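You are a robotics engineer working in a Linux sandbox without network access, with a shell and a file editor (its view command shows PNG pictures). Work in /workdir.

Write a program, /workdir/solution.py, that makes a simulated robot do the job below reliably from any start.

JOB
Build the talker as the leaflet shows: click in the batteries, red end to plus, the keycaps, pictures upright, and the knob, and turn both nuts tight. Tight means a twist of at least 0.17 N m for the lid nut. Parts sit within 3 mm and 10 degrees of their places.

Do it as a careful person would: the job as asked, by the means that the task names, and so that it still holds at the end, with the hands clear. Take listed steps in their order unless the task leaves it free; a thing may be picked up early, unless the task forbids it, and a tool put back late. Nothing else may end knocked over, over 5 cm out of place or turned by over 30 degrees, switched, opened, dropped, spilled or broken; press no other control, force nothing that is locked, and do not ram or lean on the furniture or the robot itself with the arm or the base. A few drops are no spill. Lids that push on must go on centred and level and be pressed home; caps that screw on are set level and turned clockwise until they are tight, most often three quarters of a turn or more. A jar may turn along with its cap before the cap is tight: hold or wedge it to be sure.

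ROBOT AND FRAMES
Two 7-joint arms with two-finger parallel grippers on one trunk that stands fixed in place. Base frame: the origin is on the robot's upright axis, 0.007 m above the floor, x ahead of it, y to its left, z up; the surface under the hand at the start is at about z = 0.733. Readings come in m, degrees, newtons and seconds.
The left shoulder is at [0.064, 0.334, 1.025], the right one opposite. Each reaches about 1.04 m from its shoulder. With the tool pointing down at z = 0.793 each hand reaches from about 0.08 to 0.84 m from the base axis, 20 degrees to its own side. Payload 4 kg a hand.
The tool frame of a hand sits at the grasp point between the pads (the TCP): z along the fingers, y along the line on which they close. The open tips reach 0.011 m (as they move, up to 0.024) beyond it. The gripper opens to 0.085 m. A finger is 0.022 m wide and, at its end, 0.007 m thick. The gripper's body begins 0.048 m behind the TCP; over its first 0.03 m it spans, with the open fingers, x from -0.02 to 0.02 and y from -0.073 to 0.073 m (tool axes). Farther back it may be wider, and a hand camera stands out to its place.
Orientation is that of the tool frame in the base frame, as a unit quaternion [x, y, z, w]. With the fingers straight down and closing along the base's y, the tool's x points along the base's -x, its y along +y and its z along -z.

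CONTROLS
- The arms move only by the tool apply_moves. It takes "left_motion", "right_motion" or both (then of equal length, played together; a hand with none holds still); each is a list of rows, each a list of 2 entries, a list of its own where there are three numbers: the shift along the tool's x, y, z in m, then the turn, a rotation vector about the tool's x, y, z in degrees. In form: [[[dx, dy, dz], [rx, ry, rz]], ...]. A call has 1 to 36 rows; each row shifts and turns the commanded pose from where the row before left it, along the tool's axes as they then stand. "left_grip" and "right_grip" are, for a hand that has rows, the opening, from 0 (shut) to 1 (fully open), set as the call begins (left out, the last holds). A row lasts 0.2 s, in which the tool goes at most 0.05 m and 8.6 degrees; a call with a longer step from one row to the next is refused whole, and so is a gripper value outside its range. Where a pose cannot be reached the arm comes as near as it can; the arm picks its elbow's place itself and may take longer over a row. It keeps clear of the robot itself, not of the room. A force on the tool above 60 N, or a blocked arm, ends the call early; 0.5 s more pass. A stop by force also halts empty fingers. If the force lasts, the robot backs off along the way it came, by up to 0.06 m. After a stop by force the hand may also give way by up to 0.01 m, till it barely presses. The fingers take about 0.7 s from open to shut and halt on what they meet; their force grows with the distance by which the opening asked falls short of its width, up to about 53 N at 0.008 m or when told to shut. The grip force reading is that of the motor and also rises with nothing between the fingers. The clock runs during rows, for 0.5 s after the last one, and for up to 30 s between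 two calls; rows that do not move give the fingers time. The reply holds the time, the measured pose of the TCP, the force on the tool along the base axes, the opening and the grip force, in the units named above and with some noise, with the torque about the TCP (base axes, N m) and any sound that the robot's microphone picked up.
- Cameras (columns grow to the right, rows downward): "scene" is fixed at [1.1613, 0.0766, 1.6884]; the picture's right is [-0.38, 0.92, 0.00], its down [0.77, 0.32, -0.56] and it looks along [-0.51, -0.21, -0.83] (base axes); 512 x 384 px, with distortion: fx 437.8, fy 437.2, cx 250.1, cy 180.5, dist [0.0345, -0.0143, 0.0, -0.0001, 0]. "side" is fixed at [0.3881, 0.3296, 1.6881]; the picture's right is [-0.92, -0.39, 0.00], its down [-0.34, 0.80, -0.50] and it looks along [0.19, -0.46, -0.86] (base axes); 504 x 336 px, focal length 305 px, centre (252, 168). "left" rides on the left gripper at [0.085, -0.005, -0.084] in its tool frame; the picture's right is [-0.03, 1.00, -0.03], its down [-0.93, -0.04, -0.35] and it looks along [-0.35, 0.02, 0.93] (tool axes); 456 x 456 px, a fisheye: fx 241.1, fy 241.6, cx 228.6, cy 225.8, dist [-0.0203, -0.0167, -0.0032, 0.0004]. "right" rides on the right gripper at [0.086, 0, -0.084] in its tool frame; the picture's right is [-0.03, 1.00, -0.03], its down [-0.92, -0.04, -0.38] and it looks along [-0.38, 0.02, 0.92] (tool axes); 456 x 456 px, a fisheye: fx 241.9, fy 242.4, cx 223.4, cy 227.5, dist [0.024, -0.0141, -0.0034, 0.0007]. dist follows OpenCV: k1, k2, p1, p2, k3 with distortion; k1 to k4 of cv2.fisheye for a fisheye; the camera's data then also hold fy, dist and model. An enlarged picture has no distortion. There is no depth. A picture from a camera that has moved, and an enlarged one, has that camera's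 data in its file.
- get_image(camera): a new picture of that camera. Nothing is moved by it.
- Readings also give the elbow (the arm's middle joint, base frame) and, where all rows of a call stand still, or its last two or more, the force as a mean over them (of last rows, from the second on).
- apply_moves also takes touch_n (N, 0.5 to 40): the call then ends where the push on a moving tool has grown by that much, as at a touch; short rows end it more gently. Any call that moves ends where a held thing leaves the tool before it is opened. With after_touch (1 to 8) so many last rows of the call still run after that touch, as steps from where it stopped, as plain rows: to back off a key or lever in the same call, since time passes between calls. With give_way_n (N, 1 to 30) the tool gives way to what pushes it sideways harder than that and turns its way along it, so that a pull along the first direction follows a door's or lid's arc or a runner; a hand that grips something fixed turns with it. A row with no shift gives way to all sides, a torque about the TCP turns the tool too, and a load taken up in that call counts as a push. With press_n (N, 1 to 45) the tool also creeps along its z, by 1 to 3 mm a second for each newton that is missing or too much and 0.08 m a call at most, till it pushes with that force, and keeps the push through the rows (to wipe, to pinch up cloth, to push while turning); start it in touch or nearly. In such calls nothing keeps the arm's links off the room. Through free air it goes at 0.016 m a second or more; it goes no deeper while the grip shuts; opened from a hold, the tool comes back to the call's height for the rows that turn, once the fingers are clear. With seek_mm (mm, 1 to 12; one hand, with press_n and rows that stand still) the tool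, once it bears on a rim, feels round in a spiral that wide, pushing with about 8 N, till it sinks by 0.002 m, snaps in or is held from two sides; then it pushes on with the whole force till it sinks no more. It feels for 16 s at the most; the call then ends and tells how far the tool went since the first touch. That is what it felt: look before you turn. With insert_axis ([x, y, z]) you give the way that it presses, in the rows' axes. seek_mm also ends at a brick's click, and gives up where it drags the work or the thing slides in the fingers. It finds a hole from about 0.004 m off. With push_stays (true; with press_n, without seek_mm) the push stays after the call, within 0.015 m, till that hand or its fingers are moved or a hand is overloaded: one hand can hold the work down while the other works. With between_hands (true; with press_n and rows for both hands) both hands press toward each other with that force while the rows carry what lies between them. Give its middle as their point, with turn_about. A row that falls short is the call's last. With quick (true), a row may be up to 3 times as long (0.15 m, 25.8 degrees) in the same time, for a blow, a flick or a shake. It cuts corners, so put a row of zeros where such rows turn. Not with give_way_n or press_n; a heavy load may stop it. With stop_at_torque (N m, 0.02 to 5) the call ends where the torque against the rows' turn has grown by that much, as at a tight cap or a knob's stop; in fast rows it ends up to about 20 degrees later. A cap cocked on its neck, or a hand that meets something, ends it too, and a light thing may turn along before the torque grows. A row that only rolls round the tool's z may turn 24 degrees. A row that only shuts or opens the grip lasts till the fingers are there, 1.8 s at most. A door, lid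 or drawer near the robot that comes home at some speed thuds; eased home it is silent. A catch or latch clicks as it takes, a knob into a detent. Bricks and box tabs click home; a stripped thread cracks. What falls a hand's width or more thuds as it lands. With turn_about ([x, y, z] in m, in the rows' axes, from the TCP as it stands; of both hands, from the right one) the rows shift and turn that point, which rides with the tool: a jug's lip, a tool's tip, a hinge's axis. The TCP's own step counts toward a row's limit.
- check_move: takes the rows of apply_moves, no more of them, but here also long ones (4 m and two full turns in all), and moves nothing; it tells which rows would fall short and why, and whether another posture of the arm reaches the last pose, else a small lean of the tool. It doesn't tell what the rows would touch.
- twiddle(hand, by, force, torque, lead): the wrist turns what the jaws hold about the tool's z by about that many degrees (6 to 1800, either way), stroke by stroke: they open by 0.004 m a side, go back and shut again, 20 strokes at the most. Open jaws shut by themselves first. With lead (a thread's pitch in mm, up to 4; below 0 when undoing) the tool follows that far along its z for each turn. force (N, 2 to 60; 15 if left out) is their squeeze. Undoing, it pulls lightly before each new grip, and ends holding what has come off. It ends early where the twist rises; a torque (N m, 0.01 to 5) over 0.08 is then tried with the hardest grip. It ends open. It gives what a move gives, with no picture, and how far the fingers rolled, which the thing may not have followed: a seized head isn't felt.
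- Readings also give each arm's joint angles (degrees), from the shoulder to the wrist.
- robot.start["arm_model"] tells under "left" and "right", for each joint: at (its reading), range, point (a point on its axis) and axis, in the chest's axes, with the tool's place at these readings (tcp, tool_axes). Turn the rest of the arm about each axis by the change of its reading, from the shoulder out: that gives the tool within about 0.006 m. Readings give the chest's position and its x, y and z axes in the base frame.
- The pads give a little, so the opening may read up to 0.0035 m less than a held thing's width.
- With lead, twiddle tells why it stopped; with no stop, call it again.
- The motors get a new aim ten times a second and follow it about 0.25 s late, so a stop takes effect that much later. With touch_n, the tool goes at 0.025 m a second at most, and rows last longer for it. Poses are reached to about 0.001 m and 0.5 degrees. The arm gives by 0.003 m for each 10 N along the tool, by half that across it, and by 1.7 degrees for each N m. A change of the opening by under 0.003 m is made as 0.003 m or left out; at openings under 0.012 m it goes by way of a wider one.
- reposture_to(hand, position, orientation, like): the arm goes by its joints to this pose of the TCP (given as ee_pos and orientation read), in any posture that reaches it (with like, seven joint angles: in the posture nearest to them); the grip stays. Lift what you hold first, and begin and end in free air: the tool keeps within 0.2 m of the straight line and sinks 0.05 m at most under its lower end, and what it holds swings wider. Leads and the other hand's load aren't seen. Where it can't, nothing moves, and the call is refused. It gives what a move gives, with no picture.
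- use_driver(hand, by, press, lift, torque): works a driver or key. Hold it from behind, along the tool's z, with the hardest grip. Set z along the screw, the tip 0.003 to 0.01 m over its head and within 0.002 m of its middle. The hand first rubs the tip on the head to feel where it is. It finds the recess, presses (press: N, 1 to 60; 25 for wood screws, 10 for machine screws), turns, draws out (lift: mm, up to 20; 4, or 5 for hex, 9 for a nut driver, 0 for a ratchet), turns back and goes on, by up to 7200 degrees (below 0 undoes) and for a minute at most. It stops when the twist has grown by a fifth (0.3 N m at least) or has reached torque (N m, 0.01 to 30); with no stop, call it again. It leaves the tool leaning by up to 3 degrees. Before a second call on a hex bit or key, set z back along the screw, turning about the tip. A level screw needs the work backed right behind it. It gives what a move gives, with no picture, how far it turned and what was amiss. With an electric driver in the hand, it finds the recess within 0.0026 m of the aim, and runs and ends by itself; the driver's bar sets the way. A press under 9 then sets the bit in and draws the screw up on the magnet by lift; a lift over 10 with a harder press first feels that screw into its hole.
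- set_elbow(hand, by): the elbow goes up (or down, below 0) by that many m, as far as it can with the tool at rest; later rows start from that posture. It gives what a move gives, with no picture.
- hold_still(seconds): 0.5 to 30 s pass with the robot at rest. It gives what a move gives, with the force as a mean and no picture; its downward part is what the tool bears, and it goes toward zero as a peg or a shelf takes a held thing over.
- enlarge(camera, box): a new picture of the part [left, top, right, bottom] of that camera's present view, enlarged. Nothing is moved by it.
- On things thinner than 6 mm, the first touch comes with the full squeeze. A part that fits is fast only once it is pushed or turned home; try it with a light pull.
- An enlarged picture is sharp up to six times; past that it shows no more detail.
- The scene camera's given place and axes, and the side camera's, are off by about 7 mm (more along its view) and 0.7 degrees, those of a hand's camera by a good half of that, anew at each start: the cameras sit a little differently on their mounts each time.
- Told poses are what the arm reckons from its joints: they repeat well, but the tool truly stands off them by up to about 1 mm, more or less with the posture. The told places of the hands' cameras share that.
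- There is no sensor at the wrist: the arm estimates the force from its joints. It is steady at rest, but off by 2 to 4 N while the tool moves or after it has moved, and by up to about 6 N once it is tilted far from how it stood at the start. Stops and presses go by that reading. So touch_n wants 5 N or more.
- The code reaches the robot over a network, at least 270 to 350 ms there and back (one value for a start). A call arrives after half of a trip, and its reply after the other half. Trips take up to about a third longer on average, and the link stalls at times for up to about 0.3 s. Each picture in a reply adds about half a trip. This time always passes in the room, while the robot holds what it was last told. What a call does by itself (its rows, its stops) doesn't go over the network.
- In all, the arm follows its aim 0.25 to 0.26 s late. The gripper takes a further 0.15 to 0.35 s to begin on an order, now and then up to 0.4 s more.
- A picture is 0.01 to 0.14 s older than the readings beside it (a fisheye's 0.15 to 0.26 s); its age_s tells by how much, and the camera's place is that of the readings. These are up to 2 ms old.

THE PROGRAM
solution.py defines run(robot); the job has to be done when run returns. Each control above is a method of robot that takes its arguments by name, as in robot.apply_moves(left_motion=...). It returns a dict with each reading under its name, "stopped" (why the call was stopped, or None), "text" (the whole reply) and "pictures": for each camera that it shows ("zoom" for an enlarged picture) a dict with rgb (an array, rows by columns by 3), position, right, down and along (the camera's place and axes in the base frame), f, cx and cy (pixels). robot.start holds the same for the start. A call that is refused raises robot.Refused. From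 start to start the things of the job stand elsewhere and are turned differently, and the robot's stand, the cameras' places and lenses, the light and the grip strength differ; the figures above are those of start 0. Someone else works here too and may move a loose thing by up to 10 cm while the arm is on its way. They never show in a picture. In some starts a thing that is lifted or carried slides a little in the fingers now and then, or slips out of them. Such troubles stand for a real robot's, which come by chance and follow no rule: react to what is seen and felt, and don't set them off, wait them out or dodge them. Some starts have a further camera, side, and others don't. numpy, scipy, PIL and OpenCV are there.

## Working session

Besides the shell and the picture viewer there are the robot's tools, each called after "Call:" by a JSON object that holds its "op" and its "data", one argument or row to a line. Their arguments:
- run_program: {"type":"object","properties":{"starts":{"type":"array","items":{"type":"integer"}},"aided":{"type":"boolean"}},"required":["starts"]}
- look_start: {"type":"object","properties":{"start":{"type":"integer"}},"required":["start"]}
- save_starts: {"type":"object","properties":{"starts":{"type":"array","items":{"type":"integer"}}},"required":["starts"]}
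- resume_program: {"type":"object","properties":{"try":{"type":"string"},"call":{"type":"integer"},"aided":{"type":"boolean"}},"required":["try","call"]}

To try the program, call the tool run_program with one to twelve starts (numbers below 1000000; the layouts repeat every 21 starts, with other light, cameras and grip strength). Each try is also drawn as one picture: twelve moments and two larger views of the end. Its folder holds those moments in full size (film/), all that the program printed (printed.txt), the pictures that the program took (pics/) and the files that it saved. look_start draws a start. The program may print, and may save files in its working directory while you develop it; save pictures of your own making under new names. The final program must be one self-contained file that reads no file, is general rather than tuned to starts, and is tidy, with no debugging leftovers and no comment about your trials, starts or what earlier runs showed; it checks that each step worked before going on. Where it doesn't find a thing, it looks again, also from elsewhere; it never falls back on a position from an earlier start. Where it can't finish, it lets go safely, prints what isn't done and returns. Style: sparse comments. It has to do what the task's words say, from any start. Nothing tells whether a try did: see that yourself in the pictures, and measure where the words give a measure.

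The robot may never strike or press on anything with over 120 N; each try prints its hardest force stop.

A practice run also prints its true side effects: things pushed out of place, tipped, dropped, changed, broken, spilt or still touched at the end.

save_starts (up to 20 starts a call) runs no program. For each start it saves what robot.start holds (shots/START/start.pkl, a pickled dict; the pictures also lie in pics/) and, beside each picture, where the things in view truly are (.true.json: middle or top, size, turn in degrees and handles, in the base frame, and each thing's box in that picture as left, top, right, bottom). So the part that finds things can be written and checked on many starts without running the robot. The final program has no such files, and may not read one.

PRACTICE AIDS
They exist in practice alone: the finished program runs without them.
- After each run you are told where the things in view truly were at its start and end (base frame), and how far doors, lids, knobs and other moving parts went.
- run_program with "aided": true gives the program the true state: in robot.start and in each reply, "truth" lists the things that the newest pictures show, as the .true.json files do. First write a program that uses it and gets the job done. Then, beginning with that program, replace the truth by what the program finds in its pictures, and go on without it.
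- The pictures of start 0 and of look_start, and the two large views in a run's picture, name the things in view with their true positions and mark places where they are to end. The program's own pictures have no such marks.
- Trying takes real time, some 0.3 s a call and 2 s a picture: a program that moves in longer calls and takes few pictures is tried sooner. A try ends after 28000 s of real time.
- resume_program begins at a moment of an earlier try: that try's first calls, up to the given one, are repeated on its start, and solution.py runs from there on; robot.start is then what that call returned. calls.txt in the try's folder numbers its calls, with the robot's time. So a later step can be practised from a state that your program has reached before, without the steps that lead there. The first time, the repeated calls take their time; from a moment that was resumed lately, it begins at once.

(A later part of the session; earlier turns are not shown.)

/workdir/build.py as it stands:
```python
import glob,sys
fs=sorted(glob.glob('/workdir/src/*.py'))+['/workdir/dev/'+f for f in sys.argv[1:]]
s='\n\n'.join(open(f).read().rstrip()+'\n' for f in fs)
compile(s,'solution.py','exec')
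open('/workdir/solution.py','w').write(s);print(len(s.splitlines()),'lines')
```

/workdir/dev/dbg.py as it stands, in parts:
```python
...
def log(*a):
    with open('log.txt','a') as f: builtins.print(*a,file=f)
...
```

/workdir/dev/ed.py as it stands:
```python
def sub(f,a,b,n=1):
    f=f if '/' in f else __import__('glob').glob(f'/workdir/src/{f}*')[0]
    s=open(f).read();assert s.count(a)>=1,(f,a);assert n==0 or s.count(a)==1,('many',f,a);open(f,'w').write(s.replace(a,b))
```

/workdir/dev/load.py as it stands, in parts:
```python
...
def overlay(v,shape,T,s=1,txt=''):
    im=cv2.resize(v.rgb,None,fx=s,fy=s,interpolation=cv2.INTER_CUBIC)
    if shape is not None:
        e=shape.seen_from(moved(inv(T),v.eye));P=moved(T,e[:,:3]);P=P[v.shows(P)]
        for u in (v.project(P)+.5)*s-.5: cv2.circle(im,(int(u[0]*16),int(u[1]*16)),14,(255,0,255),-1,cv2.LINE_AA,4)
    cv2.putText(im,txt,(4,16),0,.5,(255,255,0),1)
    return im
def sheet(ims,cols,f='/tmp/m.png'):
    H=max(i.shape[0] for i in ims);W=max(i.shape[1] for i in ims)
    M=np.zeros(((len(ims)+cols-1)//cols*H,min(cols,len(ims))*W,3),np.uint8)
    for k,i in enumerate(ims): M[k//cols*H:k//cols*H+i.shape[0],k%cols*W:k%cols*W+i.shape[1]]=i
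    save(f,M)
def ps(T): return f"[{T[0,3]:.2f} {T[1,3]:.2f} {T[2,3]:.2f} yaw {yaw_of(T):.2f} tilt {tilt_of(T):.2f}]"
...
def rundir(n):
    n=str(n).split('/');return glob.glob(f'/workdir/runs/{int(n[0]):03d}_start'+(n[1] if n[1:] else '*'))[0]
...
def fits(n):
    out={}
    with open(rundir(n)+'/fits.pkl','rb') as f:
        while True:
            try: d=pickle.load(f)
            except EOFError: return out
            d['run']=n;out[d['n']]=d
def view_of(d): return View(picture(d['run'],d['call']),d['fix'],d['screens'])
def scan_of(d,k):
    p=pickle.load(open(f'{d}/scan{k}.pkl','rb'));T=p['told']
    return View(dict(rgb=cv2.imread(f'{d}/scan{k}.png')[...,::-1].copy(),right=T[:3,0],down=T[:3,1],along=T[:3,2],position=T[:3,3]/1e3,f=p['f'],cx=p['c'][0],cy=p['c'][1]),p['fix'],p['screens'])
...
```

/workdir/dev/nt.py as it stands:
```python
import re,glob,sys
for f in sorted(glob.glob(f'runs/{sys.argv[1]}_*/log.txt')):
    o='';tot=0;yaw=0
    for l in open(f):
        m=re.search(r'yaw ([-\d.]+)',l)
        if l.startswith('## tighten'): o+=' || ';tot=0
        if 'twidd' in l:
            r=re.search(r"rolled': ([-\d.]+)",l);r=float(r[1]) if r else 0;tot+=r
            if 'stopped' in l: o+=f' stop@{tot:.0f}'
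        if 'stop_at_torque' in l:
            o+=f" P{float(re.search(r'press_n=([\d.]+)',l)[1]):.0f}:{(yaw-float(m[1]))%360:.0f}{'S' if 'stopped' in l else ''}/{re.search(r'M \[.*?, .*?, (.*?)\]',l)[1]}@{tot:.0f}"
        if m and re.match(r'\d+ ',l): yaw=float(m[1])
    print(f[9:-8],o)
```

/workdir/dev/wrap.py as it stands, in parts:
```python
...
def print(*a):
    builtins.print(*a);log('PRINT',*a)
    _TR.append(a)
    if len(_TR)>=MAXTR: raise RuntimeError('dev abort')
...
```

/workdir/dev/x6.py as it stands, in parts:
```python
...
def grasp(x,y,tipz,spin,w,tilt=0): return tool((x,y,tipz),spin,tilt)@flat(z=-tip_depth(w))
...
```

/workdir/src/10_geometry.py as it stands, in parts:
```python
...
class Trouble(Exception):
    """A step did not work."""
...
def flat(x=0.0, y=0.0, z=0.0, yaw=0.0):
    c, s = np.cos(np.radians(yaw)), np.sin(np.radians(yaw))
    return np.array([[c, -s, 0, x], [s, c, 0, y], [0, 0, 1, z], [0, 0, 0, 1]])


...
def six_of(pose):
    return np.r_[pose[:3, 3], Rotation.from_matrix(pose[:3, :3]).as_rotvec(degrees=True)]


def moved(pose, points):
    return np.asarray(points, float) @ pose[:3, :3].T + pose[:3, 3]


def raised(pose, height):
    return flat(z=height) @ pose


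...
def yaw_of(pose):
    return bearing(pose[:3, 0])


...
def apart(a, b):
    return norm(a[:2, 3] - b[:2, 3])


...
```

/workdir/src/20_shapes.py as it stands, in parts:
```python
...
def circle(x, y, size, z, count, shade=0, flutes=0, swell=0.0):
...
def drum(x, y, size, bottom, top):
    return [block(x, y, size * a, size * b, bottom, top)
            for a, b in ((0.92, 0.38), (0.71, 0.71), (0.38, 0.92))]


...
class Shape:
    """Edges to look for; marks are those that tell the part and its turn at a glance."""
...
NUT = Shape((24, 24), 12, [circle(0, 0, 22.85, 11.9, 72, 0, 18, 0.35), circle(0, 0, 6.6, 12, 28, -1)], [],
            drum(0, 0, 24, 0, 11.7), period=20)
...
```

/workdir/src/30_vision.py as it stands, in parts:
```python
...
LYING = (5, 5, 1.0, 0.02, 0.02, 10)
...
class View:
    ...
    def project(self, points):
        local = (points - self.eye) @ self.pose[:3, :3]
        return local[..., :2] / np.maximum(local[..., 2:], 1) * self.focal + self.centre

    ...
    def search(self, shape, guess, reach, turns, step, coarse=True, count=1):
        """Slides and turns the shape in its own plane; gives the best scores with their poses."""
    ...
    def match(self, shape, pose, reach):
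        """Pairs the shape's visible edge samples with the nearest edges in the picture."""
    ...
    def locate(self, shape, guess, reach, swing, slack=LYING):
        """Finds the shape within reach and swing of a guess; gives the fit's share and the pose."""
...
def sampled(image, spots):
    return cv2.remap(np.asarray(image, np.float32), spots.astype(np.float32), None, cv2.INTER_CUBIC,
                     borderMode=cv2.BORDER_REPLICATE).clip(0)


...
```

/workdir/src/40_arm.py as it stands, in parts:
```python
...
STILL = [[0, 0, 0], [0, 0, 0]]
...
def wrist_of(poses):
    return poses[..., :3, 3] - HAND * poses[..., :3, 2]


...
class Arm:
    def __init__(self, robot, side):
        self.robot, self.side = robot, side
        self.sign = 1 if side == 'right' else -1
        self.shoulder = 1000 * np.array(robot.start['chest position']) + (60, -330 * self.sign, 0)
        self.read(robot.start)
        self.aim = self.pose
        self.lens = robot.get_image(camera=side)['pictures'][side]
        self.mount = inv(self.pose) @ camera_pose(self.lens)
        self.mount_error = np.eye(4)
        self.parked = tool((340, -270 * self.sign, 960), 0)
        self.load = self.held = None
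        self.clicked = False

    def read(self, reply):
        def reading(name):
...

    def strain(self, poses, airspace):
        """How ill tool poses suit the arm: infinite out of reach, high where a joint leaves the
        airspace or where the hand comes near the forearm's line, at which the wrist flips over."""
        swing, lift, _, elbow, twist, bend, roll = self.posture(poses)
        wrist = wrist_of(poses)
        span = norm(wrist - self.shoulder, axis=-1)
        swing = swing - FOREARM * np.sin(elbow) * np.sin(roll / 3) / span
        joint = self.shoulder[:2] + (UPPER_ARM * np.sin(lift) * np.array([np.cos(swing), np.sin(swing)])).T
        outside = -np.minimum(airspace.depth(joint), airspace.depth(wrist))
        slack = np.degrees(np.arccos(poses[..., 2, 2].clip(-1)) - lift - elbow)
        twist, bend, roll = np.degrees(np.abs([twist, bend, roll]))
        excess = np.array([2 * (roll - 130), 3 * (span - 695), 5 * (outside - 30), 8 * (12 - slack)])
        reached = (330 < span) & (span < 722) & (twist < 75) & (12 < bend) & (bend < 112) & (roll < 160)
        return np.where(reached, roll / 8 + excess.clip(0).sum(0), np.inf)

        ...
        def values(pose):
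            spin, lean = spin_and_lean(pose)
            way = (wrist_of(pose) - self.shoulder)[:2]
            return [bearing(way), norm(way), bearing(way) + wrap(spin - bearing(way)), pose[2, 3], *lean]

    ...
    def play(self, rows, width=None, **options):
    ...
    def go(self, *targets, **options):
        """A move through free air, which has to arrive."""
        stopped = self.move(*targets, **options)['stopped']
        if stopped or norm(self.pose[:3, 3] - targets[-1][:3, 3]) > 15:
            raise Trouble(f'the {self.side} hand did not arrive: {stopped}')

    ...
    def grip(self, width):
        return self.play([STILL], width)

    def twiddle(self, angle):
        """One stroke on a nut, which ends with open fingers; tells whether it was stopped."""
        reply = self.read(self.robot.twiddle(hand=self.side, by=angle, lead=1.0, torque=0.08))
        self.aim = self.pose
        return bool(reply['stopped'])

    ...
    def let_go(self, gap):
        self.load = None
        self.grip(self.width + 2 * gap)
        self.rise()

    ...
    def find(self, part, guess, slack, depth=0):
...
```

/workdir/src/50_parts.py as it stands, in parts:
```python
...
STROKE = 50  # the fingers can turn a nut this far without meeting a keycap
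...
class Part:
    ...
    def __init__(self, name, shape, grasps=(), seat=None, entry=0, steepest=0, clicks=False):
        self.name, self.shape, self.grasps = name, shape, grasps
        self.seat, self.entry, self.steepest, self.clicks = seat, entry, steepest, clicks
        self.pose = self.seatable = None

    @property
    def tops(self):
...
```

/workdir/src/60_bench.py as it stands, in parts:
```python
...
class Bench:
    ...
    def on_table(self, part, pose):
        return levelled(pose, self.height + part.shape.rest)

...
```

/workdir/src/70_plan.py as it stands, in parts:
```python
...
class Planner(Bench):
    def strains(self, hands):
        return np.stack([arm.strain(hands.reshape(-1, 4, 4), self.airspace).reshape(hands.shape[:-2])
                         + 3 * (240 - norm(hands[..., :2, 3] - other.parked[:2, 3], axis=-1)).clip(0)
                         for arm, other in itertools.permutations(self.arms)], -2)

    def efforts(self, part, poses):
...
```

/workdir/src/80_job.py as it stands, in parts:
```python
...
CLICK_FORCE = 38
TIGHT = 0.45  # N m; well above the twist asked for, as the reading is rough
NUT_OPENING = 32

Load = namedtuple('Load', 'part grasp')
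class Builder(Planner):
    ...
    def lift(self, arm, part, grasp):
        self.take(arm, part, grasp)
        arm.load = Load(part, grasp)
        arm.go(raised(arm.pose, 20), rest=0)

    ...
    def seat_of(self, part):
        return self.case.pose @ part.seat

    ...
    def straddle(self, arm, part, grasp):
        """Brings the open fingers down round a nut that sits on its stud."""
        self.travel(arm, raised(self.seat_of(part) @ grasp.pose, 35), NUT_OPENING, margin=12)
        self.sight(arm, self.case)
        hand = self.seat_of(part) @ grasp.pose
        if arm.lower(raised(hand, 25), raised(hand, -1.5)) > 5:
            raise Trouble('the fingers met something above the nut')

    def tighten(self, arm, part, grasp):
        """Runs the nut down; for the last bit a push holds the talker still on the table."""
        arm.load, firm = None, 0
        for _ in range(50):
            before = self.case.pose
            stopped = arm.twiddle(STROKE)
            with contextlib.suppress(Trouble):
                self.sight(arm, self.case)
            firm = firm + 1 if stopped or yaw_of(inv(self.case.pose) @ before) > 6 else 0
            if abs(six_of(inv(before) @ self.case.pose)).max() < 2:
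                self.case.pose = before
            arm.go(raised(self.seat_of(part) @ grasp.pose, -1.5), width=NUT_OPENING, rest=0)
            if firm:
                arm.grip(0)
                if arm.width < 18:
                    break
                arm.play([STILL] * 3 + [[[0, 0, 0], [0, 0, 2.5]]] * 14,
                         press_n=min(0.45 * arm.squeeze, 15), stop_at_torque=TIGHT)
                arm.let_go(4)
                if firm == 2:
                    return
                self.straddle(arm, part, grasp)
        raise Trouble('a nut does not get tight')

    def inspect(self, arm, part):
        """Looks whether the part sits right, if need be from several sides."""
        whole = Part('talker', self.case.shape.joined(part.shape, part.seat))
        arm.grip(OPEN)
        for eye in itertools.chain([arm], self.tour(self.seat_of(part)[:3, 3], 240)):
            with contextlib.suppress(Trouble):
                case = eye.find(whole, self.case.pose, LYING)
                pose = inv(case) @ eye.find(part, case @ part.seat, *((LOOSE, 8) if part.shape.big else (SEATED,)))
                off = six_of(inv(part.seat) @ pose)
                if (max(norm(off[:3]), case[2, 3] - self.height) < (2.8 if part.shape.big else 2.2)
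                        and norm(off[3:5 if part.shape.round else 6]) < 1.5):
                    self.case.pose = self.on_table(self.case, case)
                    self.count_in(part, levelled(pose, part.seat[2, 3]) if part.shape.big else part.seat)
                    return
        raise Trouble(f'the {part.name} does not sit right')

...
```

View /tmp/m.png

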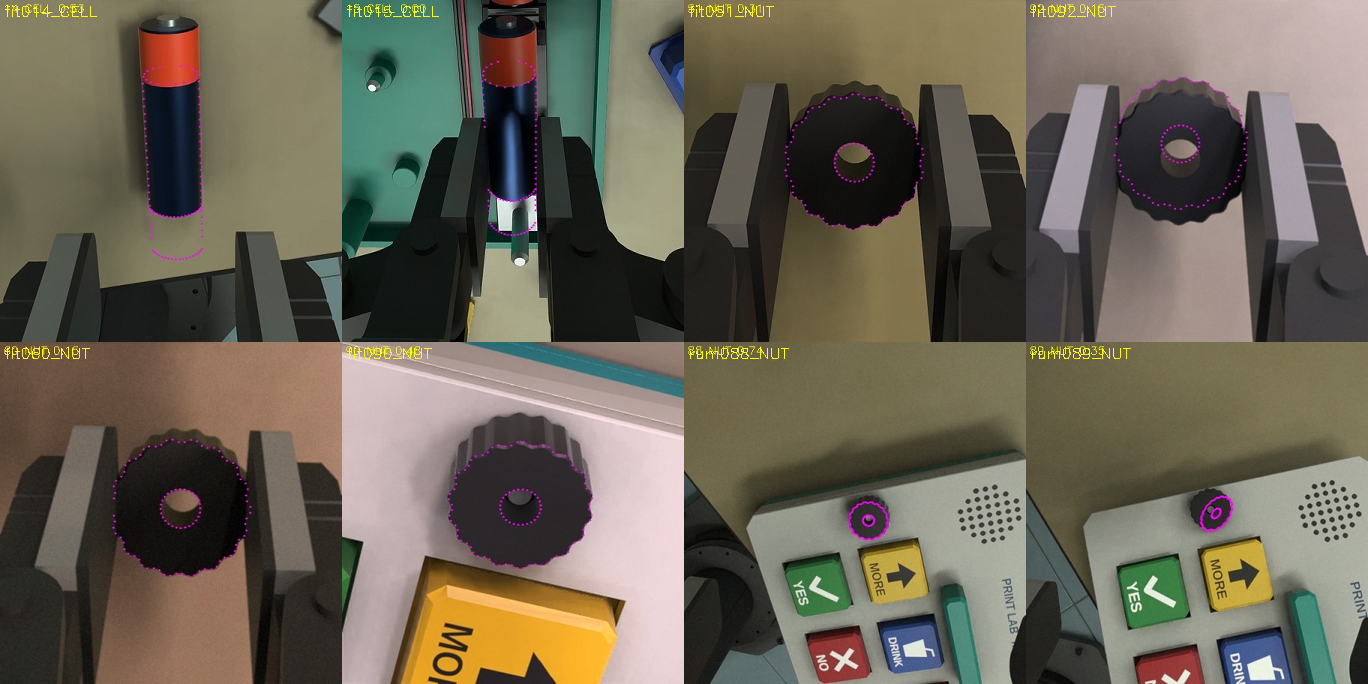

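```bash
cd /workdir/dev && mv nt.py nuts.py; rm -rf __pycache__/nt.*; cat > t10.py <<'E'
from load import *
import re
def feats(v,T):
    spots=v.project(moved(T,[[(x,y,6) for y in (-4,0,4)] for x in (17,3,-17)]+[[(17,-13,0),(17,13,0),(32,0,0)]]))
    c=sampled(v.image,spots);r=c@(1,-.5,-.5);g=c@(1,-1,0)
    return r[:3].max(1).round(),r[3].round(),g[:3].max(1).round(),g[3].round()
for d in sorted(glob.glob('../runs/03[18]_*')):
    run=d.split('/')[-1].replace('_start','/')
    if not os.path.exists(d+'/fits.pkl'): continue
    R=[]
    for n,f in fits(run).items():
        if f['shape']=='CELL' and f['q']>.45: R.append((n,round(f['q'],2),*feats(view_of(f),f['T'])))
    if R: print(run,len(R),*min(R,key=lambda r:r[4][0]))
E
python3 t10.py
```

```text
031/2 6 14 0.67 [ 88.  -3. -13.] [ 6.  5. 77.] [87. -1. -7.] [ 3.  4. 69.]
031/20 6 10 0.67 [ 74.   0. -21.] [3. 5. 6.] [ 72.   2. -16.] [0. 1. 3.]
031/3 8 9 0.85 [ 80. -23. -24.] [13. 10. 11.] [ 72. -14. -15.] [4. 2. 2.]
031/4 10 16 0.82 [ 80.   0. -18.] [ 3.  4. 10.] [73.  1. -9.] [1. 1. 7.]
031/5 8 19 0.76 [ 85.  -2. -13.] [ -8. -57.  -1.] [86. -0. -6.] [ -6. -55.   0.]
031/6 8 10 0.84 [47. 10.  9.] [12. 15.  5.] [49.  6.  5.] [6. 9. 2.]
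031/7 15 14 0.75 [79. 16. 15.] [20. 21.  6.] [69. 11. 10.] [14. 14.  5.]
031/8 6 12 0.72 [ 73.  -1. -12.] [3. 8. 7.] [65. -0. -6.] [2. 8. 7.]
038/10 8 10 0.73 [ 88. -10.  -8.] [-7. -4. 75.] [90. -7. -5.] [-9. -8. 76.]
038/11 4 12 0.72 [66. -4. -8.] [ 3.  4. 10.] [63. -3. -3.] [-1.  0. 10.]
038/12 6 12 0.72 [ 72.  -1. -17.] [7. 6. 5.] [70. -1. -9.] [5. 5. 5.]
038/14 4 13 0.79 [109.  -2. -21.] [  3.   2. -22.] [ 93.   0. -11.] [  1.   0. -25.]
038/15 4 10 0.67 [ 89. -12. -13.] [-48. -37.   2.] [88. -6. -6.] [-40. -30.   4.]
038/16 7 14 0.53 [ 14. -24. -25.] [12. 14. 14.] [  3. -15. -16.] [3. 3. 3.]
038/17 6 12 0.77 [ 92. -16. -16.] [29. 28. 26.] [ 92. -10. -11.] [23. 21. 19.]
038/18 2 10 0.8 [98. -4. -7.] [-59. -62.   3.] [102.  -2.  -7.] [-68. -71.  -0.]
038/19 4 10 0.68 [ 56.  -2. -18.] [4. 1. 2.] [ 52.  -2. -11.] [3. 1. 1.]
038/6 6 10 0.88 [52. 10.  9.] [12. 15.  4.] [56.  5.  4.] [6. 9. 1.]
038/7 6 14 0.77 [80. 15. 15.] [20. 21.  6.] [70. 10. 10.] [14. 14.  4.]
038/9 4 13 0.78 [ 83.  -7. -11.] [ 3.  1. 11.] [73. -4. -6.] [-1. -2.  1.]
```

```bash
cd /workdir/dev && python3 - <<'E'
from ed import sub
sub('30','''        spots = self.project(moved(pose, [[(x, y, 6) for y in (-4, 0, 4)] for x in (17, 3, -17)]))
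        red = (sampled(self.image, spots) @ (1, -0.5, -0.5)).max(1)
        return red[0] > max(red[1:]) + 25''','''        points = [[(x, y, 6) for y in (-4, 0, 4)] for x in (17, 3, -17)] + [[(17, -13, 0), (17, 13, 0), (32, 0, 0)]]
        end, middle, tail, beside = sampled(self.image, self.project(moved(pose, points))) @ (1, -1, 0)
        return end.max() > max(middle.max(), tail.max(), np.median(beside)) + 20''')
E
cat > t11.py <<'E'
from load import *
N0=Shape((24, 24), 12, [circle(0, 0, 22.85, 11.9, 72, 0, 18, 0.35), circle(0, 0, 6.6, 12, 28, 0)], [], drum(0, 0, 24, 0, 11.7), period=20)
def hole(v,T):
    e,t,a,vis=v.match(N0,T,2)
    if not len(e): return 0
    m=((v.project(moved(T,e[:,:3]))-t)*a).sum(1);k=norm(e[:,:2],axis=1)<5
    return np.exp(-.5*m[k]**2).sum()/28
rows=[]
for d in sorted(glob.glob('../runs/0[23]*_*')):
    st=sorted(glob.glob(d+'/state_*.pkl'))
    if not st or not os.path.exists(d+'/scan2.pkl') or int(st[0][-8:-4])>90: continue
    st=pickle.load(open(st[0],'rb'));o=d[8:]
    for k in(1,2):
        v=scan_of(d,k);o+=' ||'
        for p in st['loose'][-3:]:
            g=p['pose'];q0,_=v.locate(NUT,g,6,10);q,T=v.locate(N0,g,6,10)
            o+=f" {p['name'][0]}{apart(g,v.pose):.0f} {q0:.2f} {q:.2f} h{hole(v,T):.2f};" if q>.3 else ' -;'
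    print(o.replace('0.','.'))
E
python3 t11.py
```

```text
025_start0 || n213 .81 .81 h.79; n146 .79 .79 h.87; k280 .15 .35 h.00; || -; n380 .83 .83 h.85; -;
026_start0 || n212 .78 .78 h.78; n146 .76 .76 h.85; k282 .15 .33 h.00; || -; n380 .83 .83 h.85; -;
027_start13 || n247 .75 .75 h.62; n401 .69 .74 h.55; -; || -; -; -;
030_start1 || n73 .68 .68 h.68; -; -; || -; n50 .62 .62 h.66; -;
030_start2 || n143 .76 .76 h.70; n74 .52 .52 h.60; -; || -; n446 .79 .79 h.75; -;
030_start20 || n124 .69 .69 h.67; n422 .60 .60 h.61; -; || n474 .86 .86 h.89; n88 .84 .84 h.89; -;
030_start4 || n298 .82 .82 h.75; n414 .71 .71 h.84; -; || -; n109 .74 .74 h.71; -;
031_start2 || n143 .77 .77 h.72; n75 .51 .51 h.59; -; || -; n445 .81 .81 h.76; -;
031_start20 || n422 .68 .68 h.68; n125 .68 .68 h.62; -; || n86 .83 .83 h.91; n473 .84 .84 h.89; -;
031_start3 || n127 .84 .84 h.90; n585 .77 .77 h.95; -; || -; n82 .58 .58 h.77; k465 .15 .31 h.00;
031_start4 || n296 .80 .80 h.75; n414 .77 .77 h.84; -; || -; n110 .75 .75 h.71; -;
031_start5 || n128 .81 .81 h.89; n376 .81 .81 h.96; -; || n419 .79 .79 h.72; n133 .79 .79 h.83; -;
031_start6 || n253 .82 .82 h.78; n102 .66 .66 h.76; -; || -; n519 .76 .76 h.74; -;
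031_start7 || n128 .80 .80 h.78; n19 .61 .61 h.56; -; || -; -; k110 .15 .31 h.00;
031_start8 || n70 .79 .79 h.76; n495 .74 .74 h.92; k121 .15 .34 h.00; || n554 .70 .70 h.55; n23 .68 .68 h.72; -;
038_start10 || n146 .68 .68 h.88; n257 .72 .72 h.88; -; || n368 .82 .82 h.74; n265 .80 .80 h.73; k213 .15 .30 h.00;
038_start11 || n150 .82 .82 h.78; n112 .78 .78 h.79; k498 .30 .34 h.31; || -; -; -;
038_start12 || n173 .88 .88 h.91; n265 .86 .86 h.92; -; || n486 .85 .85 h.88; -; -;
038_start14 || n218 .87 .87 h.91; n260 .86 .86 h.92; k154 .15 .31 h.00; || -; n558 .60 .69 h.45; -;
038_start15 || n149 .64 .64 h.79; n299 .58 .70 h.42; -; || n370 .81 .81 h.75; n486 .73 .73 h.69; -;
038_start16 || n221 .83 .83 h.93; n396 .73 .73 h.95; -; || -; n144 .77 .77 h.76; -;
038_start17 || n368 .42 .42 h.33; n197 .66 .66 h.53; -; || n338 .77 .77 h.67; n481 .68 .74 h.53; -;
038_start18 || n273 .81 .81 h.82; n416 .77 .77 h.93; k180 .15 .32 h.00; || -; n95 .73 .73 h.72; -;
038_start19 || n196 .82 .82 h.88; n267 .75 .75 h.92; -; || n443 .60 .70 h.44; n246 .71 .71 h.64; -;
038_start6 || n253 .81 .81 h.79; n102 .72 .72 h.79; k96 .15 .33 h.00; || -; n518 .79 .79 h.75; -;
038_start7 || n128 .78 .78 h.78; n20 .62 .62 h.53; -; || -; -; k110 .15 .33 h.00;
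038_start9 || n100 .80 .80 h.83; -; -; || n448 .80 .80 h.75; n121 .67 .67 h.91; k349 .25 .30 h.10;
```

```bash
cd /workdir/dev && python3 - <<'E'
from ed import sub
sub('20','circle(0, 0, 6.6, 12, 28, -1)','circle(0, 0, 6.6, 12, 28)')
E
cat > t12.py <<'E'
from load import *
ims=[]
for r,k,i in (('31/2',1,-2),('38/17',1,-3),('31/3',2,-2),('38/7',1,-2),('38/15',1,-3),('38/12',1,-3)):
    d=rundir(r);st=pickle.load(open(sorted(glob.glob(d+'/state_*.pkl'))[0],'rb'));v=scan_of(d,k)
    q,T=v.locate(NUT,st['loose'][i]['pose'],6,10);print(q,ps(T),st['height'])
    c=v.project(NUT.middle(T)).astype(int)-35;v.rgb=v.rgb[max(c[1],0):c[1]+70,max(c[0],0):c[0]+70];v.centre=v.centre-c.clip(0)
    ims.append(overlay(v,NUT,T,5))
sheet(ims,3)
E
python3 t12.py
```

```text
0.5072159866943466 [519.51 -232.10 739.61 yaw 94.85 tilt 0.00] 739.5435062880754
0.4168447429198415 [796.79 -32.09 731.77 yaw -17.04 tilt 0.00] 731.736838528202
0.5792376467227685 [576.65 281.53 731.16 yaw 173.21 tilt 0.00] 731.1514848257709
0.6162818189292968 [550.70 -289.84 740.59 yaw -99.75 tilt 0.00] 740.5891209584491
0.6435149537263993 [572.04 -152.29 738.44 yaw -106.92 tilt 0.00] 738.5104703056552
0.8793744541765185 [720.60 -239.22 738.70 yaw 5.23 tilt 0.00] 738.6804519277543
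```

View /tmp/m.png

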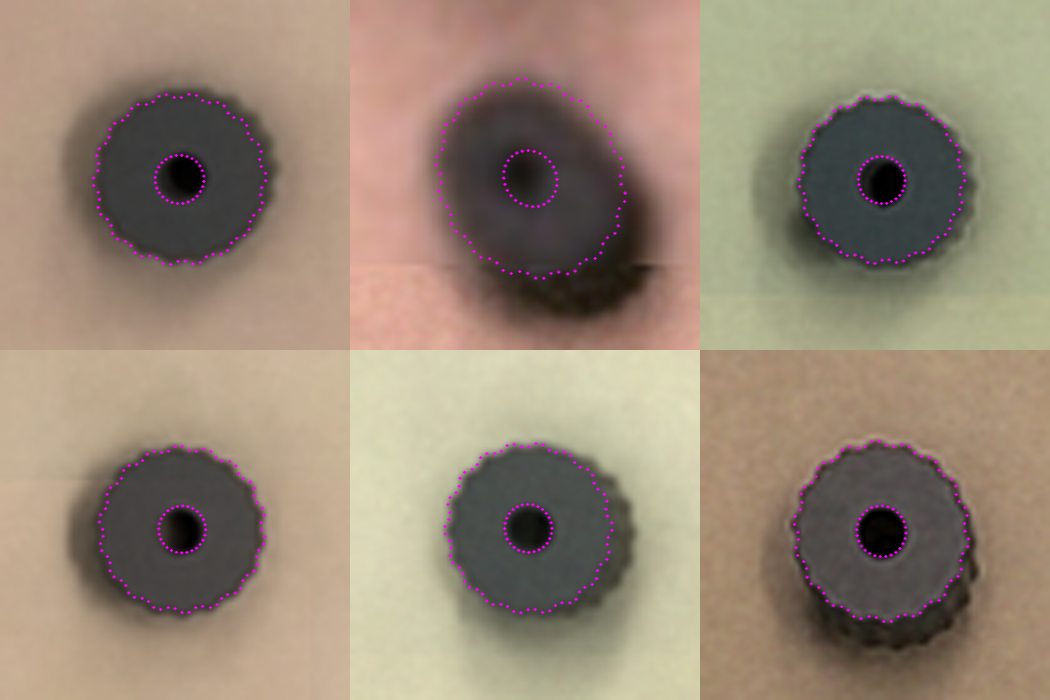

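```bash
cd /workdir/dev && cat > t13.py <<'E'
from load import *
def mk(d,z,n=72): return Shape((24, 24), 12, [circle(0, 0, 22.85, 11.9, 72, 0, 18, 0.35), circle(0, 0, 6.6, 12, 28, 0)], [circle(0,0,d,z,n,0,18,.35)], drum(0, 0, 22.6, 0, 11.7), period=20)
V={'none':NUT,'23.2/.5':mk(23.2,.5),'23.4/.7':mk(23.4,.7),'22.85/.1':mk(22.85,.1)}
S={k:[] for k in V};K={k:[] for k in V};C={k:[] for k in V};D={k:[] for k in V}
for d in sorted(glob.glob('../runs/03[18]*_*')):
    st=sorted(glob.glob(d+'/state_*.pkl'))
    st=pickle.load(open(st[0],'rb'))
    for k in(1,2):
        v=scan_of(d,k)
        for p in st['loose'][-3:]:
            q={n:v.locate(s,p['pose'],6,10)[0] for n,s in V.items()}
            if q['none']>.2:
                for n in V: (S if p['name']=='nut' else K)[n].append(q[n])
    for f in fits(d.split('/')[-1].replace('_start','/')).values():
        if f['shape']=='NUT':
            v=view_of(f)
            for n,s in V.items():
                q,T=v.locate(s,f['guess'],10,10,f['slack']);C[n].append(q);D[n].append(norm(s.middle(T)-s.middle(f['T'])))
for n in V: print(n,'\n scan',np.sort(S[n])[:12],np.median(S[n]).round(2),'\n knob',np.sort(K[n])[-5:],'\n close',np.sort(C[n])[:14],np.median(C[n]).round(2),'\n d',np.sort(D[n])[-8:])
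E
python3 t13.py
```

```text
none 
 scan [0.42 0.51 0.58 0.61 0.62 0.64 0.66 0.66 0.67 0.68 0.68 0.68] 0.77 
 knob [0.32 0.33 0.33 0.34 0.34] 
 close [0.   0.59 0.61 0.61 0.62 0.62 0.63 0.63 0.63 0.63 0.64 0.64 0.64 0.64] 0.75 
 d [0.16 0.25 0.29 0.45 1.01 1.73 3.01 3.8 ]
23.2/.5 
 scan [0.39 0.55 0.58 0.58 0.59 0.6  0.6  0.61 0.61 0.63 0.63 0.64] 0.72 
 knob [0.3  0.3  0.3  0.31 0.31] 
 close [0.   0.52 0.56 0.57 0.58 0.58 0.59 0.59 0.59 0.6  0.61 0.61 0.61 0.61] 0.67 
 d [2.39 2.44 2.46 2.47 2.51 2.51 2.54 3.93]
23.4/.7 
 scan [0.44 0.56 0.58 0.58 0.59 0.61 0.61 0.61 0.62 0.62 0.63 0.65] 0.72 
 knob [0.3  0.31 0.32 0.32 0.34] 
 close [0.   0.52 0.56 0.57 0.58 0.58 0.59 0.6  0.6  0.61 0.61 0.61 0.61 0.62] 0.66 
 d [2.28 2.29 2.29 2.29 2.3  2.31 2.31 3.04]
22.85/.1 
 scan [0.39 0.55 0.56 0.57 0.58 0.58 0.58 0.58 0.62 0.63 0.64 0.64] 0.72 
 knob [0.29 0.31 0.32 0.32 0.32] 
 close [0.   0.47 0.54 0.55 0.56 0.58 0.58 0.59 0.59 0.59 0.59 0.6  0.6  0.61] 0.67 
 d [2.57 2.57 2.58 2.6  2.6  2.64 2.65 4.14]
```

```bash
cd /workdir && python3 - <<'E'
import re,glob,collections
import numpy as np
Q=collections.defaultdict(list)
for f in sorted(glob.glob('runs/03[18]_*/log.txt')):
    ctx=''
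    for l in open(f):
        if l.startswith('## '): ctx=l.split()[1]
        m=re.search(r'fit\d+ (\w+) q=([\d.]+)',l)
        if m: Q[ctx,m[1] if m[1].isupper() or m[1]=='other' else 'key'].append(float(m[2]))
for k,v in sorted(Q.items()): print(k,len(v),np.sort(v)[:9],np.median(v))
E
grep -h -m2 "would meet" runs/038_start10/log.txt | cut -c1-520
```

```text
('calibrate', 'CASE') 160 [0.44 0.51 0.52 0.53 0.55 0.57 0.59 0.59 0.59] 0.84
('click_in', 'other') 10 [0.58 0.73 0.73 0.77 0.78 0.79 0.83 0.83 0.84] 0.785
('inspect', 'BOARD') 18 [0.81 0.83 0.83 0.84 0.84 0.88 0.88 0.89 0.89] 0.895
('inspect', 'CELL') 16 [0.61 0.63 0.63 0.63 0.63 0.67 0.7  0.74 0.75] 0.745
('inspect', 'KNOB') 7 [0.57 0.63 0.66 0.7  0.7  0.71 0.75] 0.7
('inspect', 'LID') 16 [0.76 0.82 0.82 0.83 0.86 0.86 0.87 0.88 0.89] 0.885
('inspect', 'NUT') 18 [0.48 0.52 0.54 0.56 0.56 0.57 0.58 0.59 0.61] 0.61
('inspect', 'SPEAKER') 18 [0.83 0.88 0.91 0.91 0.91 0.92 0.92 0.94 0.95] 0.95
('inspect', 'key') 44 [0.43 0.8  0.82 0.82 0.84 0.84 0.84 0.84 0.84] 0.895
('inspect', 'other') 142 [0.6  0.66 0.69 0.69 0.69 0.7  0.71 0.71 0.72] 0.82
('seat', 'BOARD') 18 [0.77 0.82 0.82 0.82 0.82 0.84 0.84 0.84 0.86] 0.86
('seat', 'CASE') 20 [0.76 0.76 0.79 0.8  0.82 0.83 0.83 0.83 0.84] 0.845
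('seat', 'CELL') 42 [0.   0.47 0.61 0.63 0.64 0.66 0.67 0.67 0.67] 0.73
('seat', 'KNOB') 16 [0.55 0.57 0.61 0.64 0.65 0.66 0.67 0.67 0.68] 0.675
('seat', 'LID') 16 [0.35 0.45 0.84 0.87 0.88 0.89 0.89 0.9  0.9 ] 0.9
('seat', 'NUT') 32 [0.62 0.68 0.7  0.72 0.74 0.75 0.76 0.76 0.77] 0.79
('seat', 'SPEAKER') 18 [0.84 0.87 0.87 0.88 0.88 0.89 0.89 0.89 0.9 ] 0.9
('seat', 'key') 99 [0.73 0.79 0.82 0.83 0.83 0.84 0.84 0.84 0.84] 0.91
('seat', 'other') 218 [0.67 0.68 0.7  0.71 0.72 0.72 0.73 0.74 0.74] 0.83
('set_down', 'BOARD') 6 [0.86 0.88 0.89 0.89 0.92 0.92] 0.89
('set_down', 'CELL') 17 [0.   0.66 0.7  0.72 0.72 0.73 0.75 0.76 0.76] 0.76
('set_down', 'KNOB') 2 [0.7  0.71] 0.705
('set_down', 'LID') 5 [0.9  0.92 0.93 0.93 0.95] 0.93
('set_down', 'NUT') 11 [0.15 0.15 0.31 0.64 0.68 0.73 0.76 0.81 0.83] 0.73
('set_down', 'SPEAKER') 1 [0.97] 0.97
('set_down', 'key') 16 [0.79 0.81 0.83 0.86 0.86 0.87 0.9  0.91 0.91] 0.91
('set_down', 'other') 5 [0.62 0.74 0.76 0.79 0.8 ] 0.76
('straddle', 'other') 41 [0.06 0.07 0.08 0.71 0.76 0.77 0.77 0.77 0.78] 0.81
('take', 'BOARD') 24 [0.85 0.87 0.88 0.89 0.89 0.9  0.9  0.91 0.92] 0.92
('take', 'CASE') 12 [0.74 0.77 0.81 0.82 0.83 0.83 0.84 0.84 0.84] 0.835
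('take', 'CELL') 57 [0.   0.   0.53 0.77 0.8  0.8  0.81 0.81 0.81] 0.87
('take', 'KNOB') 18 [0.62 0.64 0.64 0.65 0.65 0.66 0.66 0.66 0.66] 0.67
('take', 'LID') 21 [0.86 0.87 0.88 0.9  0.91 0.91 0.91 0.92 0.93] 0.94
('take', 'NUT') 44 [0.   0.64 0.64 0.66 0.68 0.68 0.68 0.69 0.69] 0.73
('take', 'SPEAKER') 19 [0.93 0.95 0.95 0.95 0.95 0.95 0.95 0.96 0.96] 0.96
('take', 'key') 118 [0.79 0.82 0.83 0.83 0.84 0.85 0.86 0.87 0.87] 0.92
('take', 'other') 14 [0.72 0.73 0.73 0.74 0.76 0.79 0.8  0.8  0.81] 0.8
('tighten', 'other') 524 [0.64 0.66 0.66 0.66 0.66 0.66 0.67 0.67 0.67] 0.82
197 469.0 (1464) apply r motion=15 [559.20 120.10 813.10 yaw -14.47 tilt 36.15] F [1.8, -1.9, 2.4] M [0.15, 0.48, 0.03] w 36.0 29.3 j3,7 42.3 -69.8 0.148 0.03 {'right hand out of reach, approached as far as the arm can': 'row 13 (row 13: the arm would meet the other arm; short by 0.028 m and 3.0 degrees)'} 
200 473.8 (1468) apply r motion=5 [551.80 120.50 825.70 yaw -15.42 tilt 36.19] F [1.8, -0.3, 0.3] M [-0.06, 0.24, -0.09] w 36.0 29.1 j3,7 43.2 -70.8 0.14 0.028 {'right hand out of reach, approached as far as the arm can': 'row 2 (row 2: the arm would meet the other arm; short by 0.008 m and 1.0 degrees)'} 
```

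```bash
cd /workdir/dev && python3 - <<'E'
from ed import sub
sub('70','''    def strains(self, hands):
        return np.stack([arm.strain(hands.reshape(-1, 4, 4), self.airspace).reshape(hands.shape[:-2])
                         + 3 * (240 - norm(hands[..., :2, 3] - other.parked[:2, 3], axis=-1)).clip(0)
                         for arm, other in itertools.permutations(self.arms)], -2)
''','''    def strains(self, hands):
        return np.stack([arm.strain(hands.reshape(-1, 4, 4), self.airspace, other).reshape(hands.shape[:-2])
                         for arm, other in itertools.permutations(self.arms)], -2)
''')
sub('40','''    def strain(self, poses, airspace):
        """How ill tool poses suit the arm: infinite out of reach, high where a joint leaves the
        airspace or where the hand comes near the forearm's line, at which the wrist flips over."""''','''    def strain(self, poses, airspace, other):
        """How ill tool poses suit the arm: infinite out of reach; high where a joint leaves the airspace,
        near the other arm, where it was held up before, and where the wrist is about to flip over."""''')
sub('40','''        excess = np.array([2 * (roll - 130), 3 * (span - 695), 5 * (outside - 30), 8 * (12 - slack)])
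''','''        gaps = norm(np.array([poses[:, :2, 3], wrist[:, :2]]) - other.parked[:2, 3], axis=2)
        excess = np.array([2 * (roll - 130), 3 * (span - 695), 5 * (outside - 30), 8 * (12 - slack),
                           3 * (240 - gaps[0]), 4 * (210 - gaps[1]),
                           *(2 * (70 - norm(wrist - snag, axis=1)) for snag in self.snags)])
''')
sub('40','''        self.clicked = False

    def read''','''        self.clicked, self.snags = False, []

    def read''')
sub('40','''> 15:
            raise''','''> 15:
            self.snags.append(wrist_of(targets[-1]))
            raise''')
s=open('/workdir/src/80_job.py').read()
a=s.index('    def tighten');b=s.index('    def inspect')
s=s[:a]+'''    def follow_case(self, arm, part):
        """Finds the case after a stroke on a nut; tells whether it has turned along."""
        before = self.case.pose
        for angle in range(0, STROKE + 1, 10):
            with contextlib.suppress(Trouble):
                pose = arm.find(self.case, before @ part.seat @ flat(yaw=-angle) @ inv(part.seat), LYING)
                if abs(six_of(inv(before) @ pose)).max() > 2:
                    self.case.pose = self.on_table(self.case, pose)
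                return yaw_of(inv(pose) @ before) > 4
        raise Trouble('the case has moved')

    def tighten(self, arm, part, grasp):
        """Runs the nut down; for the last bit a push holds the talker still on the table."""
        arm.load, firm = None, 0
        for _ in range(60):
            stroke = 10 if firm or part.wound >= FREE_THREAD else STROKE
            stopped = arm.twiddle(stroke)
            part.wound += stroke
            firm = firm + 1 if self.follow_case(arm, part) or stopped else 0
            arm.go(raised(self.seat_of(part) @ grasp.pose, -1.5), width=NUT_OPENING, rest=0)
            if firm:
                arm.grip(0)
                if arm.width < 18:
                    break
                arm.play([STILL] * 3 + [[[0, 0, 0], [0, 0, 2]]] * 11,
                         press_n=min(0.45 * arm.squeeze, 18), stop_at_torque=TIGHT)
                arm.let_go(4)
                if self.follow_case(arm, part) or firm == 2:
                    return
                self.straddle(arm, part, grasp)
        raise Trouble('a nut does not get tight')

'''+s[b:]
open('/workdir/src/80_job.py','w').write(s)
sub('80','''TIGHT = 0.45  #''','''TIGHT = 0.4  #''')
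sub('80','''NUT_OPENING = 32
''','''FREE_THREAD = 1400  # a nut runs about this far before it meets the lid
NUT_OPENING = 32
''')
sub('80','''        arm.load = Load(part, grasp)
''','''        arm.load, part.wound = Load(part, grasp), 0
''')
sub('50','''        self.pose = self.seatable = None
''','''        self.pose = self.seatable = None
        self.wound = 0
''')
E
cd .. && python3 build.py dbg.py wrap.py
```

```text
1694 lines
```

```bash
cd /workdir && sed -i 's/torque=0.08/torque=0.06/' src/40_arm.py && python3 build.py dbg.py wrap.py
```

```text
1694 lines
```

Call:
{"op": "run_program", "data": {
  "starts": [9,10,11,18],
  "aided": true
}}

```text
start 9: the program ran to its end; ended at 1334 s after 500 calls; force stops 0; side effects: none; picture: runs/040_start9/film.png
truly, at the start (base frame, m): talker case middle [0.698, 0.161, 0.768], turned -94.0 degrees; speaker middle [0.526, 0.577, 0.757], turned 114.0 degrees; switch board middle [0.881, -0.101, 0.756], turned -80.0 degrees; talker lid middle [0.644, 0.411, 0.766], turned -179.0 degrees; battery middle [0.566, 0.036, 0.754], turned -33.0 degrees; battery middle [0.711, -0.114, 0.754], turned 176.0 degrees; more keycap middle [0.592, -0.141, 0.755], turned -2.0 degrees; drink keycap middle [0.478, 0.506, 0.755], turned -78.0 degrees; eat keycap middle [0.676, 0.006, 0.755], turned -67.0 degrees; yes keycap middle [0.706, -0.295, 0.755], turned 97.0 degrees; no keycap middle [0.597, 0.604, 0.755], turned -133.0 degrees; help keycap middle [0.524, 0.205, 0.755], turned 108.0 degrees; lid nut middle [0.633, -0.235, 0.753], turned 141.0 degrees; lid nut middle [0.51, 0.32, 0.753], turned 139.0 degrees; volume knob middle [0.774, -0.065, 0.755], turned -158.0 degrees; battery rest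 middle [0.613, -0.043, 0.751], turned -77.0 degrees
truly, at the end (base frame, m): talker case middle [0.694, 0.157, 0.768], turned -96.0 degrees; speaker middle [0.76, 0.231, 0.763], turned 19.0 degrees; switch board middle [0.664, 0.161, 0.768], turned -96.0 degrees; talker lid middle [0.695, 0.157, 0.779], turned -95.0 degrees; battery middle [0.755, 0.179, 0.764], turned -95.0 degrees; battery middle [0.749, 0.123, 0.764], turned -95.0 degrees; more keycap middle [0.695, 0.212, 0.779], turned -96.0 degrees; drink keycap middle [0.689, 0.158, 0.779], turned -96.0 degrees; eat keycap middle [0.684, 0.104, 0.779], turned -95.0 degrees; yes keycap middle [0.645, 0.217, 0.779], turned -96.0 degrees; no keycap middle [0.64, 0.163, 0.779], turned -96.0 degrees; help keycap middle [0.634, 0.109, 0.779], turned -95.0 degrees; lid nut middle [0.692, 0.252, 0.786], turned 59.0 degrees; lid nut middle [0.673, 0.065, 0.786], turned 60.0 degrees; volume knob middle [0.744, 0.072, 0.789], turned -153.0 degrees; battery rest middle [0.613, -0.043, 0.751], turned -77.0 degrees
The talker is built.

start 10: the program ran to its end; ended at 1297 s after 495 calls; force stops 0; side effects: none; picture: runs/040_start10/film.png
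truly, at the start (base frame, m): talker case middle [0.724, 0.096, 0.769], turned -77.0 degrees; speaker middle [0.764, -0.145, 0.758], turned -119.0 degrees; switch board middle [0.771, -0.319, 0.757], turned -95.0 degrees; talker lid middle [0.765, 0.442, 0.767], turned 8.0 degrees; battery middle [0.55, 0.123, 0.755], turned -117.0 degrees; battery middle [0.658, -0.185, 0.755], turned 162.0 degrees; more keycap middle [0.471, 0.527, 0.756], turned 44.0 degrees; drink keycap middle [0.867, -0.077, 0.756], turned -52.0 degrees; eat keycap middle [0.583, -0.204, 0.756], turned 66.0 degrees; yes keycap middle [0.6, -0.336, 0.756], turned 14.0 degrees; no keycap middle [0.53, 0.339, 0.756], turned 49.0 degrees; help keycap middle [0.596, 0.26, 0.756], turned -111.0 degrees; lid nut middle [0.54, -0.155, 0.754], turned 117.0 degrees; lid nut middle [0.509, -0.048, 0.754], turned -122.0 degrees; volume knob middle [0.573, 0.001, 0.756], turned -110.0 degrees; battery rest middle [0.598, -0.078, 0.751], turned -87.0 degrees
truly, at the end (base frame, m): talker case middle [0.677, 0.13, 0.769], turned -81.0 degrees; speaker middle [0.721, 0.217, 0.764], turned -148.0 degrees; switch board middle [0.647, 0.125, 0.769], turned -80.0 degrees; talker lid middle [0.676, 0.13, 0.78], turned -81.0 degrees; battery middle [0.729, 0.166, 0.765], turned -80.0 degrees; battery middle [0.739, 0.111, 0.765], turned -80.0 degrees; more keycap middle [0.663, 0.183, 0.78], turned -80.0 degrees; drink keycap middle [0.672, 0.129, 0.78], turned -80.0 degrees; eat keycap middle [0.681, 0.076, 0.78], turned -80.0 degrees; yes keycap middle [0.613, 0.174, 0.78], turned -76.0 degrees; no keycap middle [0.623, 0.121, 0.78], turned -80.0 degrees; help keycap middle [0.632, 0.068, 0.78], turned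 -80.0 degrees; lid nut middle [0.649, 0.221, 0.786], turned 56.0 degrees; lid nut middle [0.68, 0.035, 0.786], turned -154.0 degrees; volume knob middle [0.747, 0.06, 0.79], turned -110.0 degrees; battery rest middle [0.598, -0.078, 0.751], turned -87.0 degrees
The talker is built.

start 11: the program ran to its end; ended at 1322 s after 476 calls; force stops 0; side effects: none; picture: runs/040_start11/film.png
truly, at the start (base frame, m): talker case middle [0.708, -0.071, 0.763], turned -90.0 degrees; speaker middle [0.84, -0.136, 0.752], turned -94.0 degrees; switch board middle [0.76, -0.471, 0.752], turned -159.0 degrees; talker lid middle [0.867, 0.31, 0.761], turned 71.0 degrees; battery middle [0.632, -0.214, 0.749], turned -173.0 degrees; battery middle [0.696, -0.244, 0.749], turned 15.0 degrees; more keycap middle [0.707, 0.367, 0.75], turned -5.0 degrees; drink keycap middle [0.479, -0.475, 0.75], turned -23.0 degrees; eat keycap middle [0.668, 0.182, 0.75], turned -102.0 degrees; yes keycap middle [0.618, -0.376, 0.75], turned 28.0 degrees; no keycap middle [0.542, -0.112, 0.75], turned -62.0 degrees; help keycap middle [0.538, -0.344, 0.75], turned -91.0 degrees; lid nut middle [0.684, -0.386, 0.748], turned -145.0 degrees; lid nut middle [0.519, -0.406, 0.748], turned 173.0 degrees; volume knob middle [0.749, 0.159, 0.751], turned 97.0 degrees; battery rest middle [0.546, -0.2, 0.746], turned -86.0 degrees
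truly, at the end (base frame, m): talker case middle [0.66, -0.047, 0.763], turned -78.0 degrees; speaker middle [0.7, 0.043, 0.758], turned -37.0 degrees; switch board middle [0.631, -0.054, 0.763], turned -78.0 degrees; talker lid middle [0.66, -0.048, 0.774], turned -78.0 degrees; battery middle [0.711, -0.009, 0.759], turned -78.0 degrees; battery middle [0.722, -0.063, 0.759], turned -79.0 degrees; more keycap middle [0.644, 0.004, 0.774], turned -77.0 degrees; drink keycap middle [0.655, -0.049, 0.774], turned -77.0 degrees; eat keycap middle [0.667, -0.101, 0.774], turned -78.0 degrees; yes keycap middle [0.595, -0.007, 0.774], turned -76.0 degrees; no keycap middle [0.606, -0.059, 0.774], turned -78.0 degrees; help keycap middle [0.618, -0.112, 0.774], turned -78.0 degrees; lid nut middle [0.628, 0.042, 0.781], turned 152.0 degrees; lid nut middle [0.668, -0.142, 0.781], turned 102.0 degrees; volume knob middle [0.733, -0.113, 0.784], turned 71.0 degrees; battery rest middle [0.546, -0.2, 0.746], turned -86.0 degrees
The talker is built.

start 18: the program ran to its end; ended at 1305 s after 471 calls; force stops 0; side effects: none; picture: runs/040_start18/film.png
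truly, at the start (base frame, m): talker case middle [0.715, -0.212, 0.759], turned -117.0 degrees; speaker middle [0.8, -0.415, 0.748], turned -101.0 degrees; switch board middle [0.804, -0.561, 0.747], turned -48.0 degrees; talker lid middle [0.752, 0.037, 0.756], turned -31.0 degrees; battery middle [0.575, -0.125, 0.744], turned 6.0 degrees; battery middle [0.522, -0.465, 0.744], turned 47.0 degrees; more keycap middle [0.552, 0.042, 0.745], turned 87.0 degrees; drink keycap middle [0.628, -0.621, 0.745], turned 14.0 degrees; eat keycap middle [0.526, -0.045, 0.745], turned -101.0 degrees; yes keycap middle [0.721, 0.208, 0.745], turned 1.0 degrees; no keycap middle [0.516, -0.248, 0.745], turned 5.0 degrees; help keycap middle [0.729, -0.389, 0.745], turned -156.0 degrees; lid nut middle [0.57, 0.116, 0.743], turned -149.0 degrees; lid nut middle [0.468, -0.558, 0.743], turned -153.0 degrees; volume knob middle [0.597, -0.475, 0.746], turned -39.0 degrees; battery rest middle [0.57, -0.378, 0.741], turned -62.0 degrees
truly, at the end (base frame, m): talker case middle [0.679, -0.212, 0.759], turned -117.0 degrees; speaker middle [0.767, -0.168, 0.754], turned -49.0 degrees; switch board middle [0.652, -0.198, 0.759], turned -117.0 degrees; talker lid middle [0.678, -0.212, 0.769], turned -117.0 degrees; battery middle [0.717, -0.264, 0.754], turned -118.0 degrees; battery middle [0.743, -0.214, 0.754], turned -117.0 degrees; more keycap middle [0.699, -0.162, 0.769], turned -117.0 degrees; drink keycap middle [0.674, -0.21, 0.769], turned -119.0 degrees; eat keycap middle [0.65, -0.258, 0.769], turned -117.0 degrees; yes keycap middle [0.655, -0.139, 0.769], turned -117.0 degrees; no keycap middle [0.63, -0.187, 0.769], turned -117.0 degrees; help keycap middle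 [0.605, -0.235, 0.769], turned -119.0 degrees; lid nut middle [0.625, -0.29, 0.776], turned -112.0 degrees; lid nut middle [0.711, -0.123, 0.776], turned -30.0 degrees; volume knob middle [0.693, -0.309, 0.779], turned -28.0 degrees; battery rest middle [0.57, -0.378, 0.741], turned -62.0 degrees
The talker is built.
```

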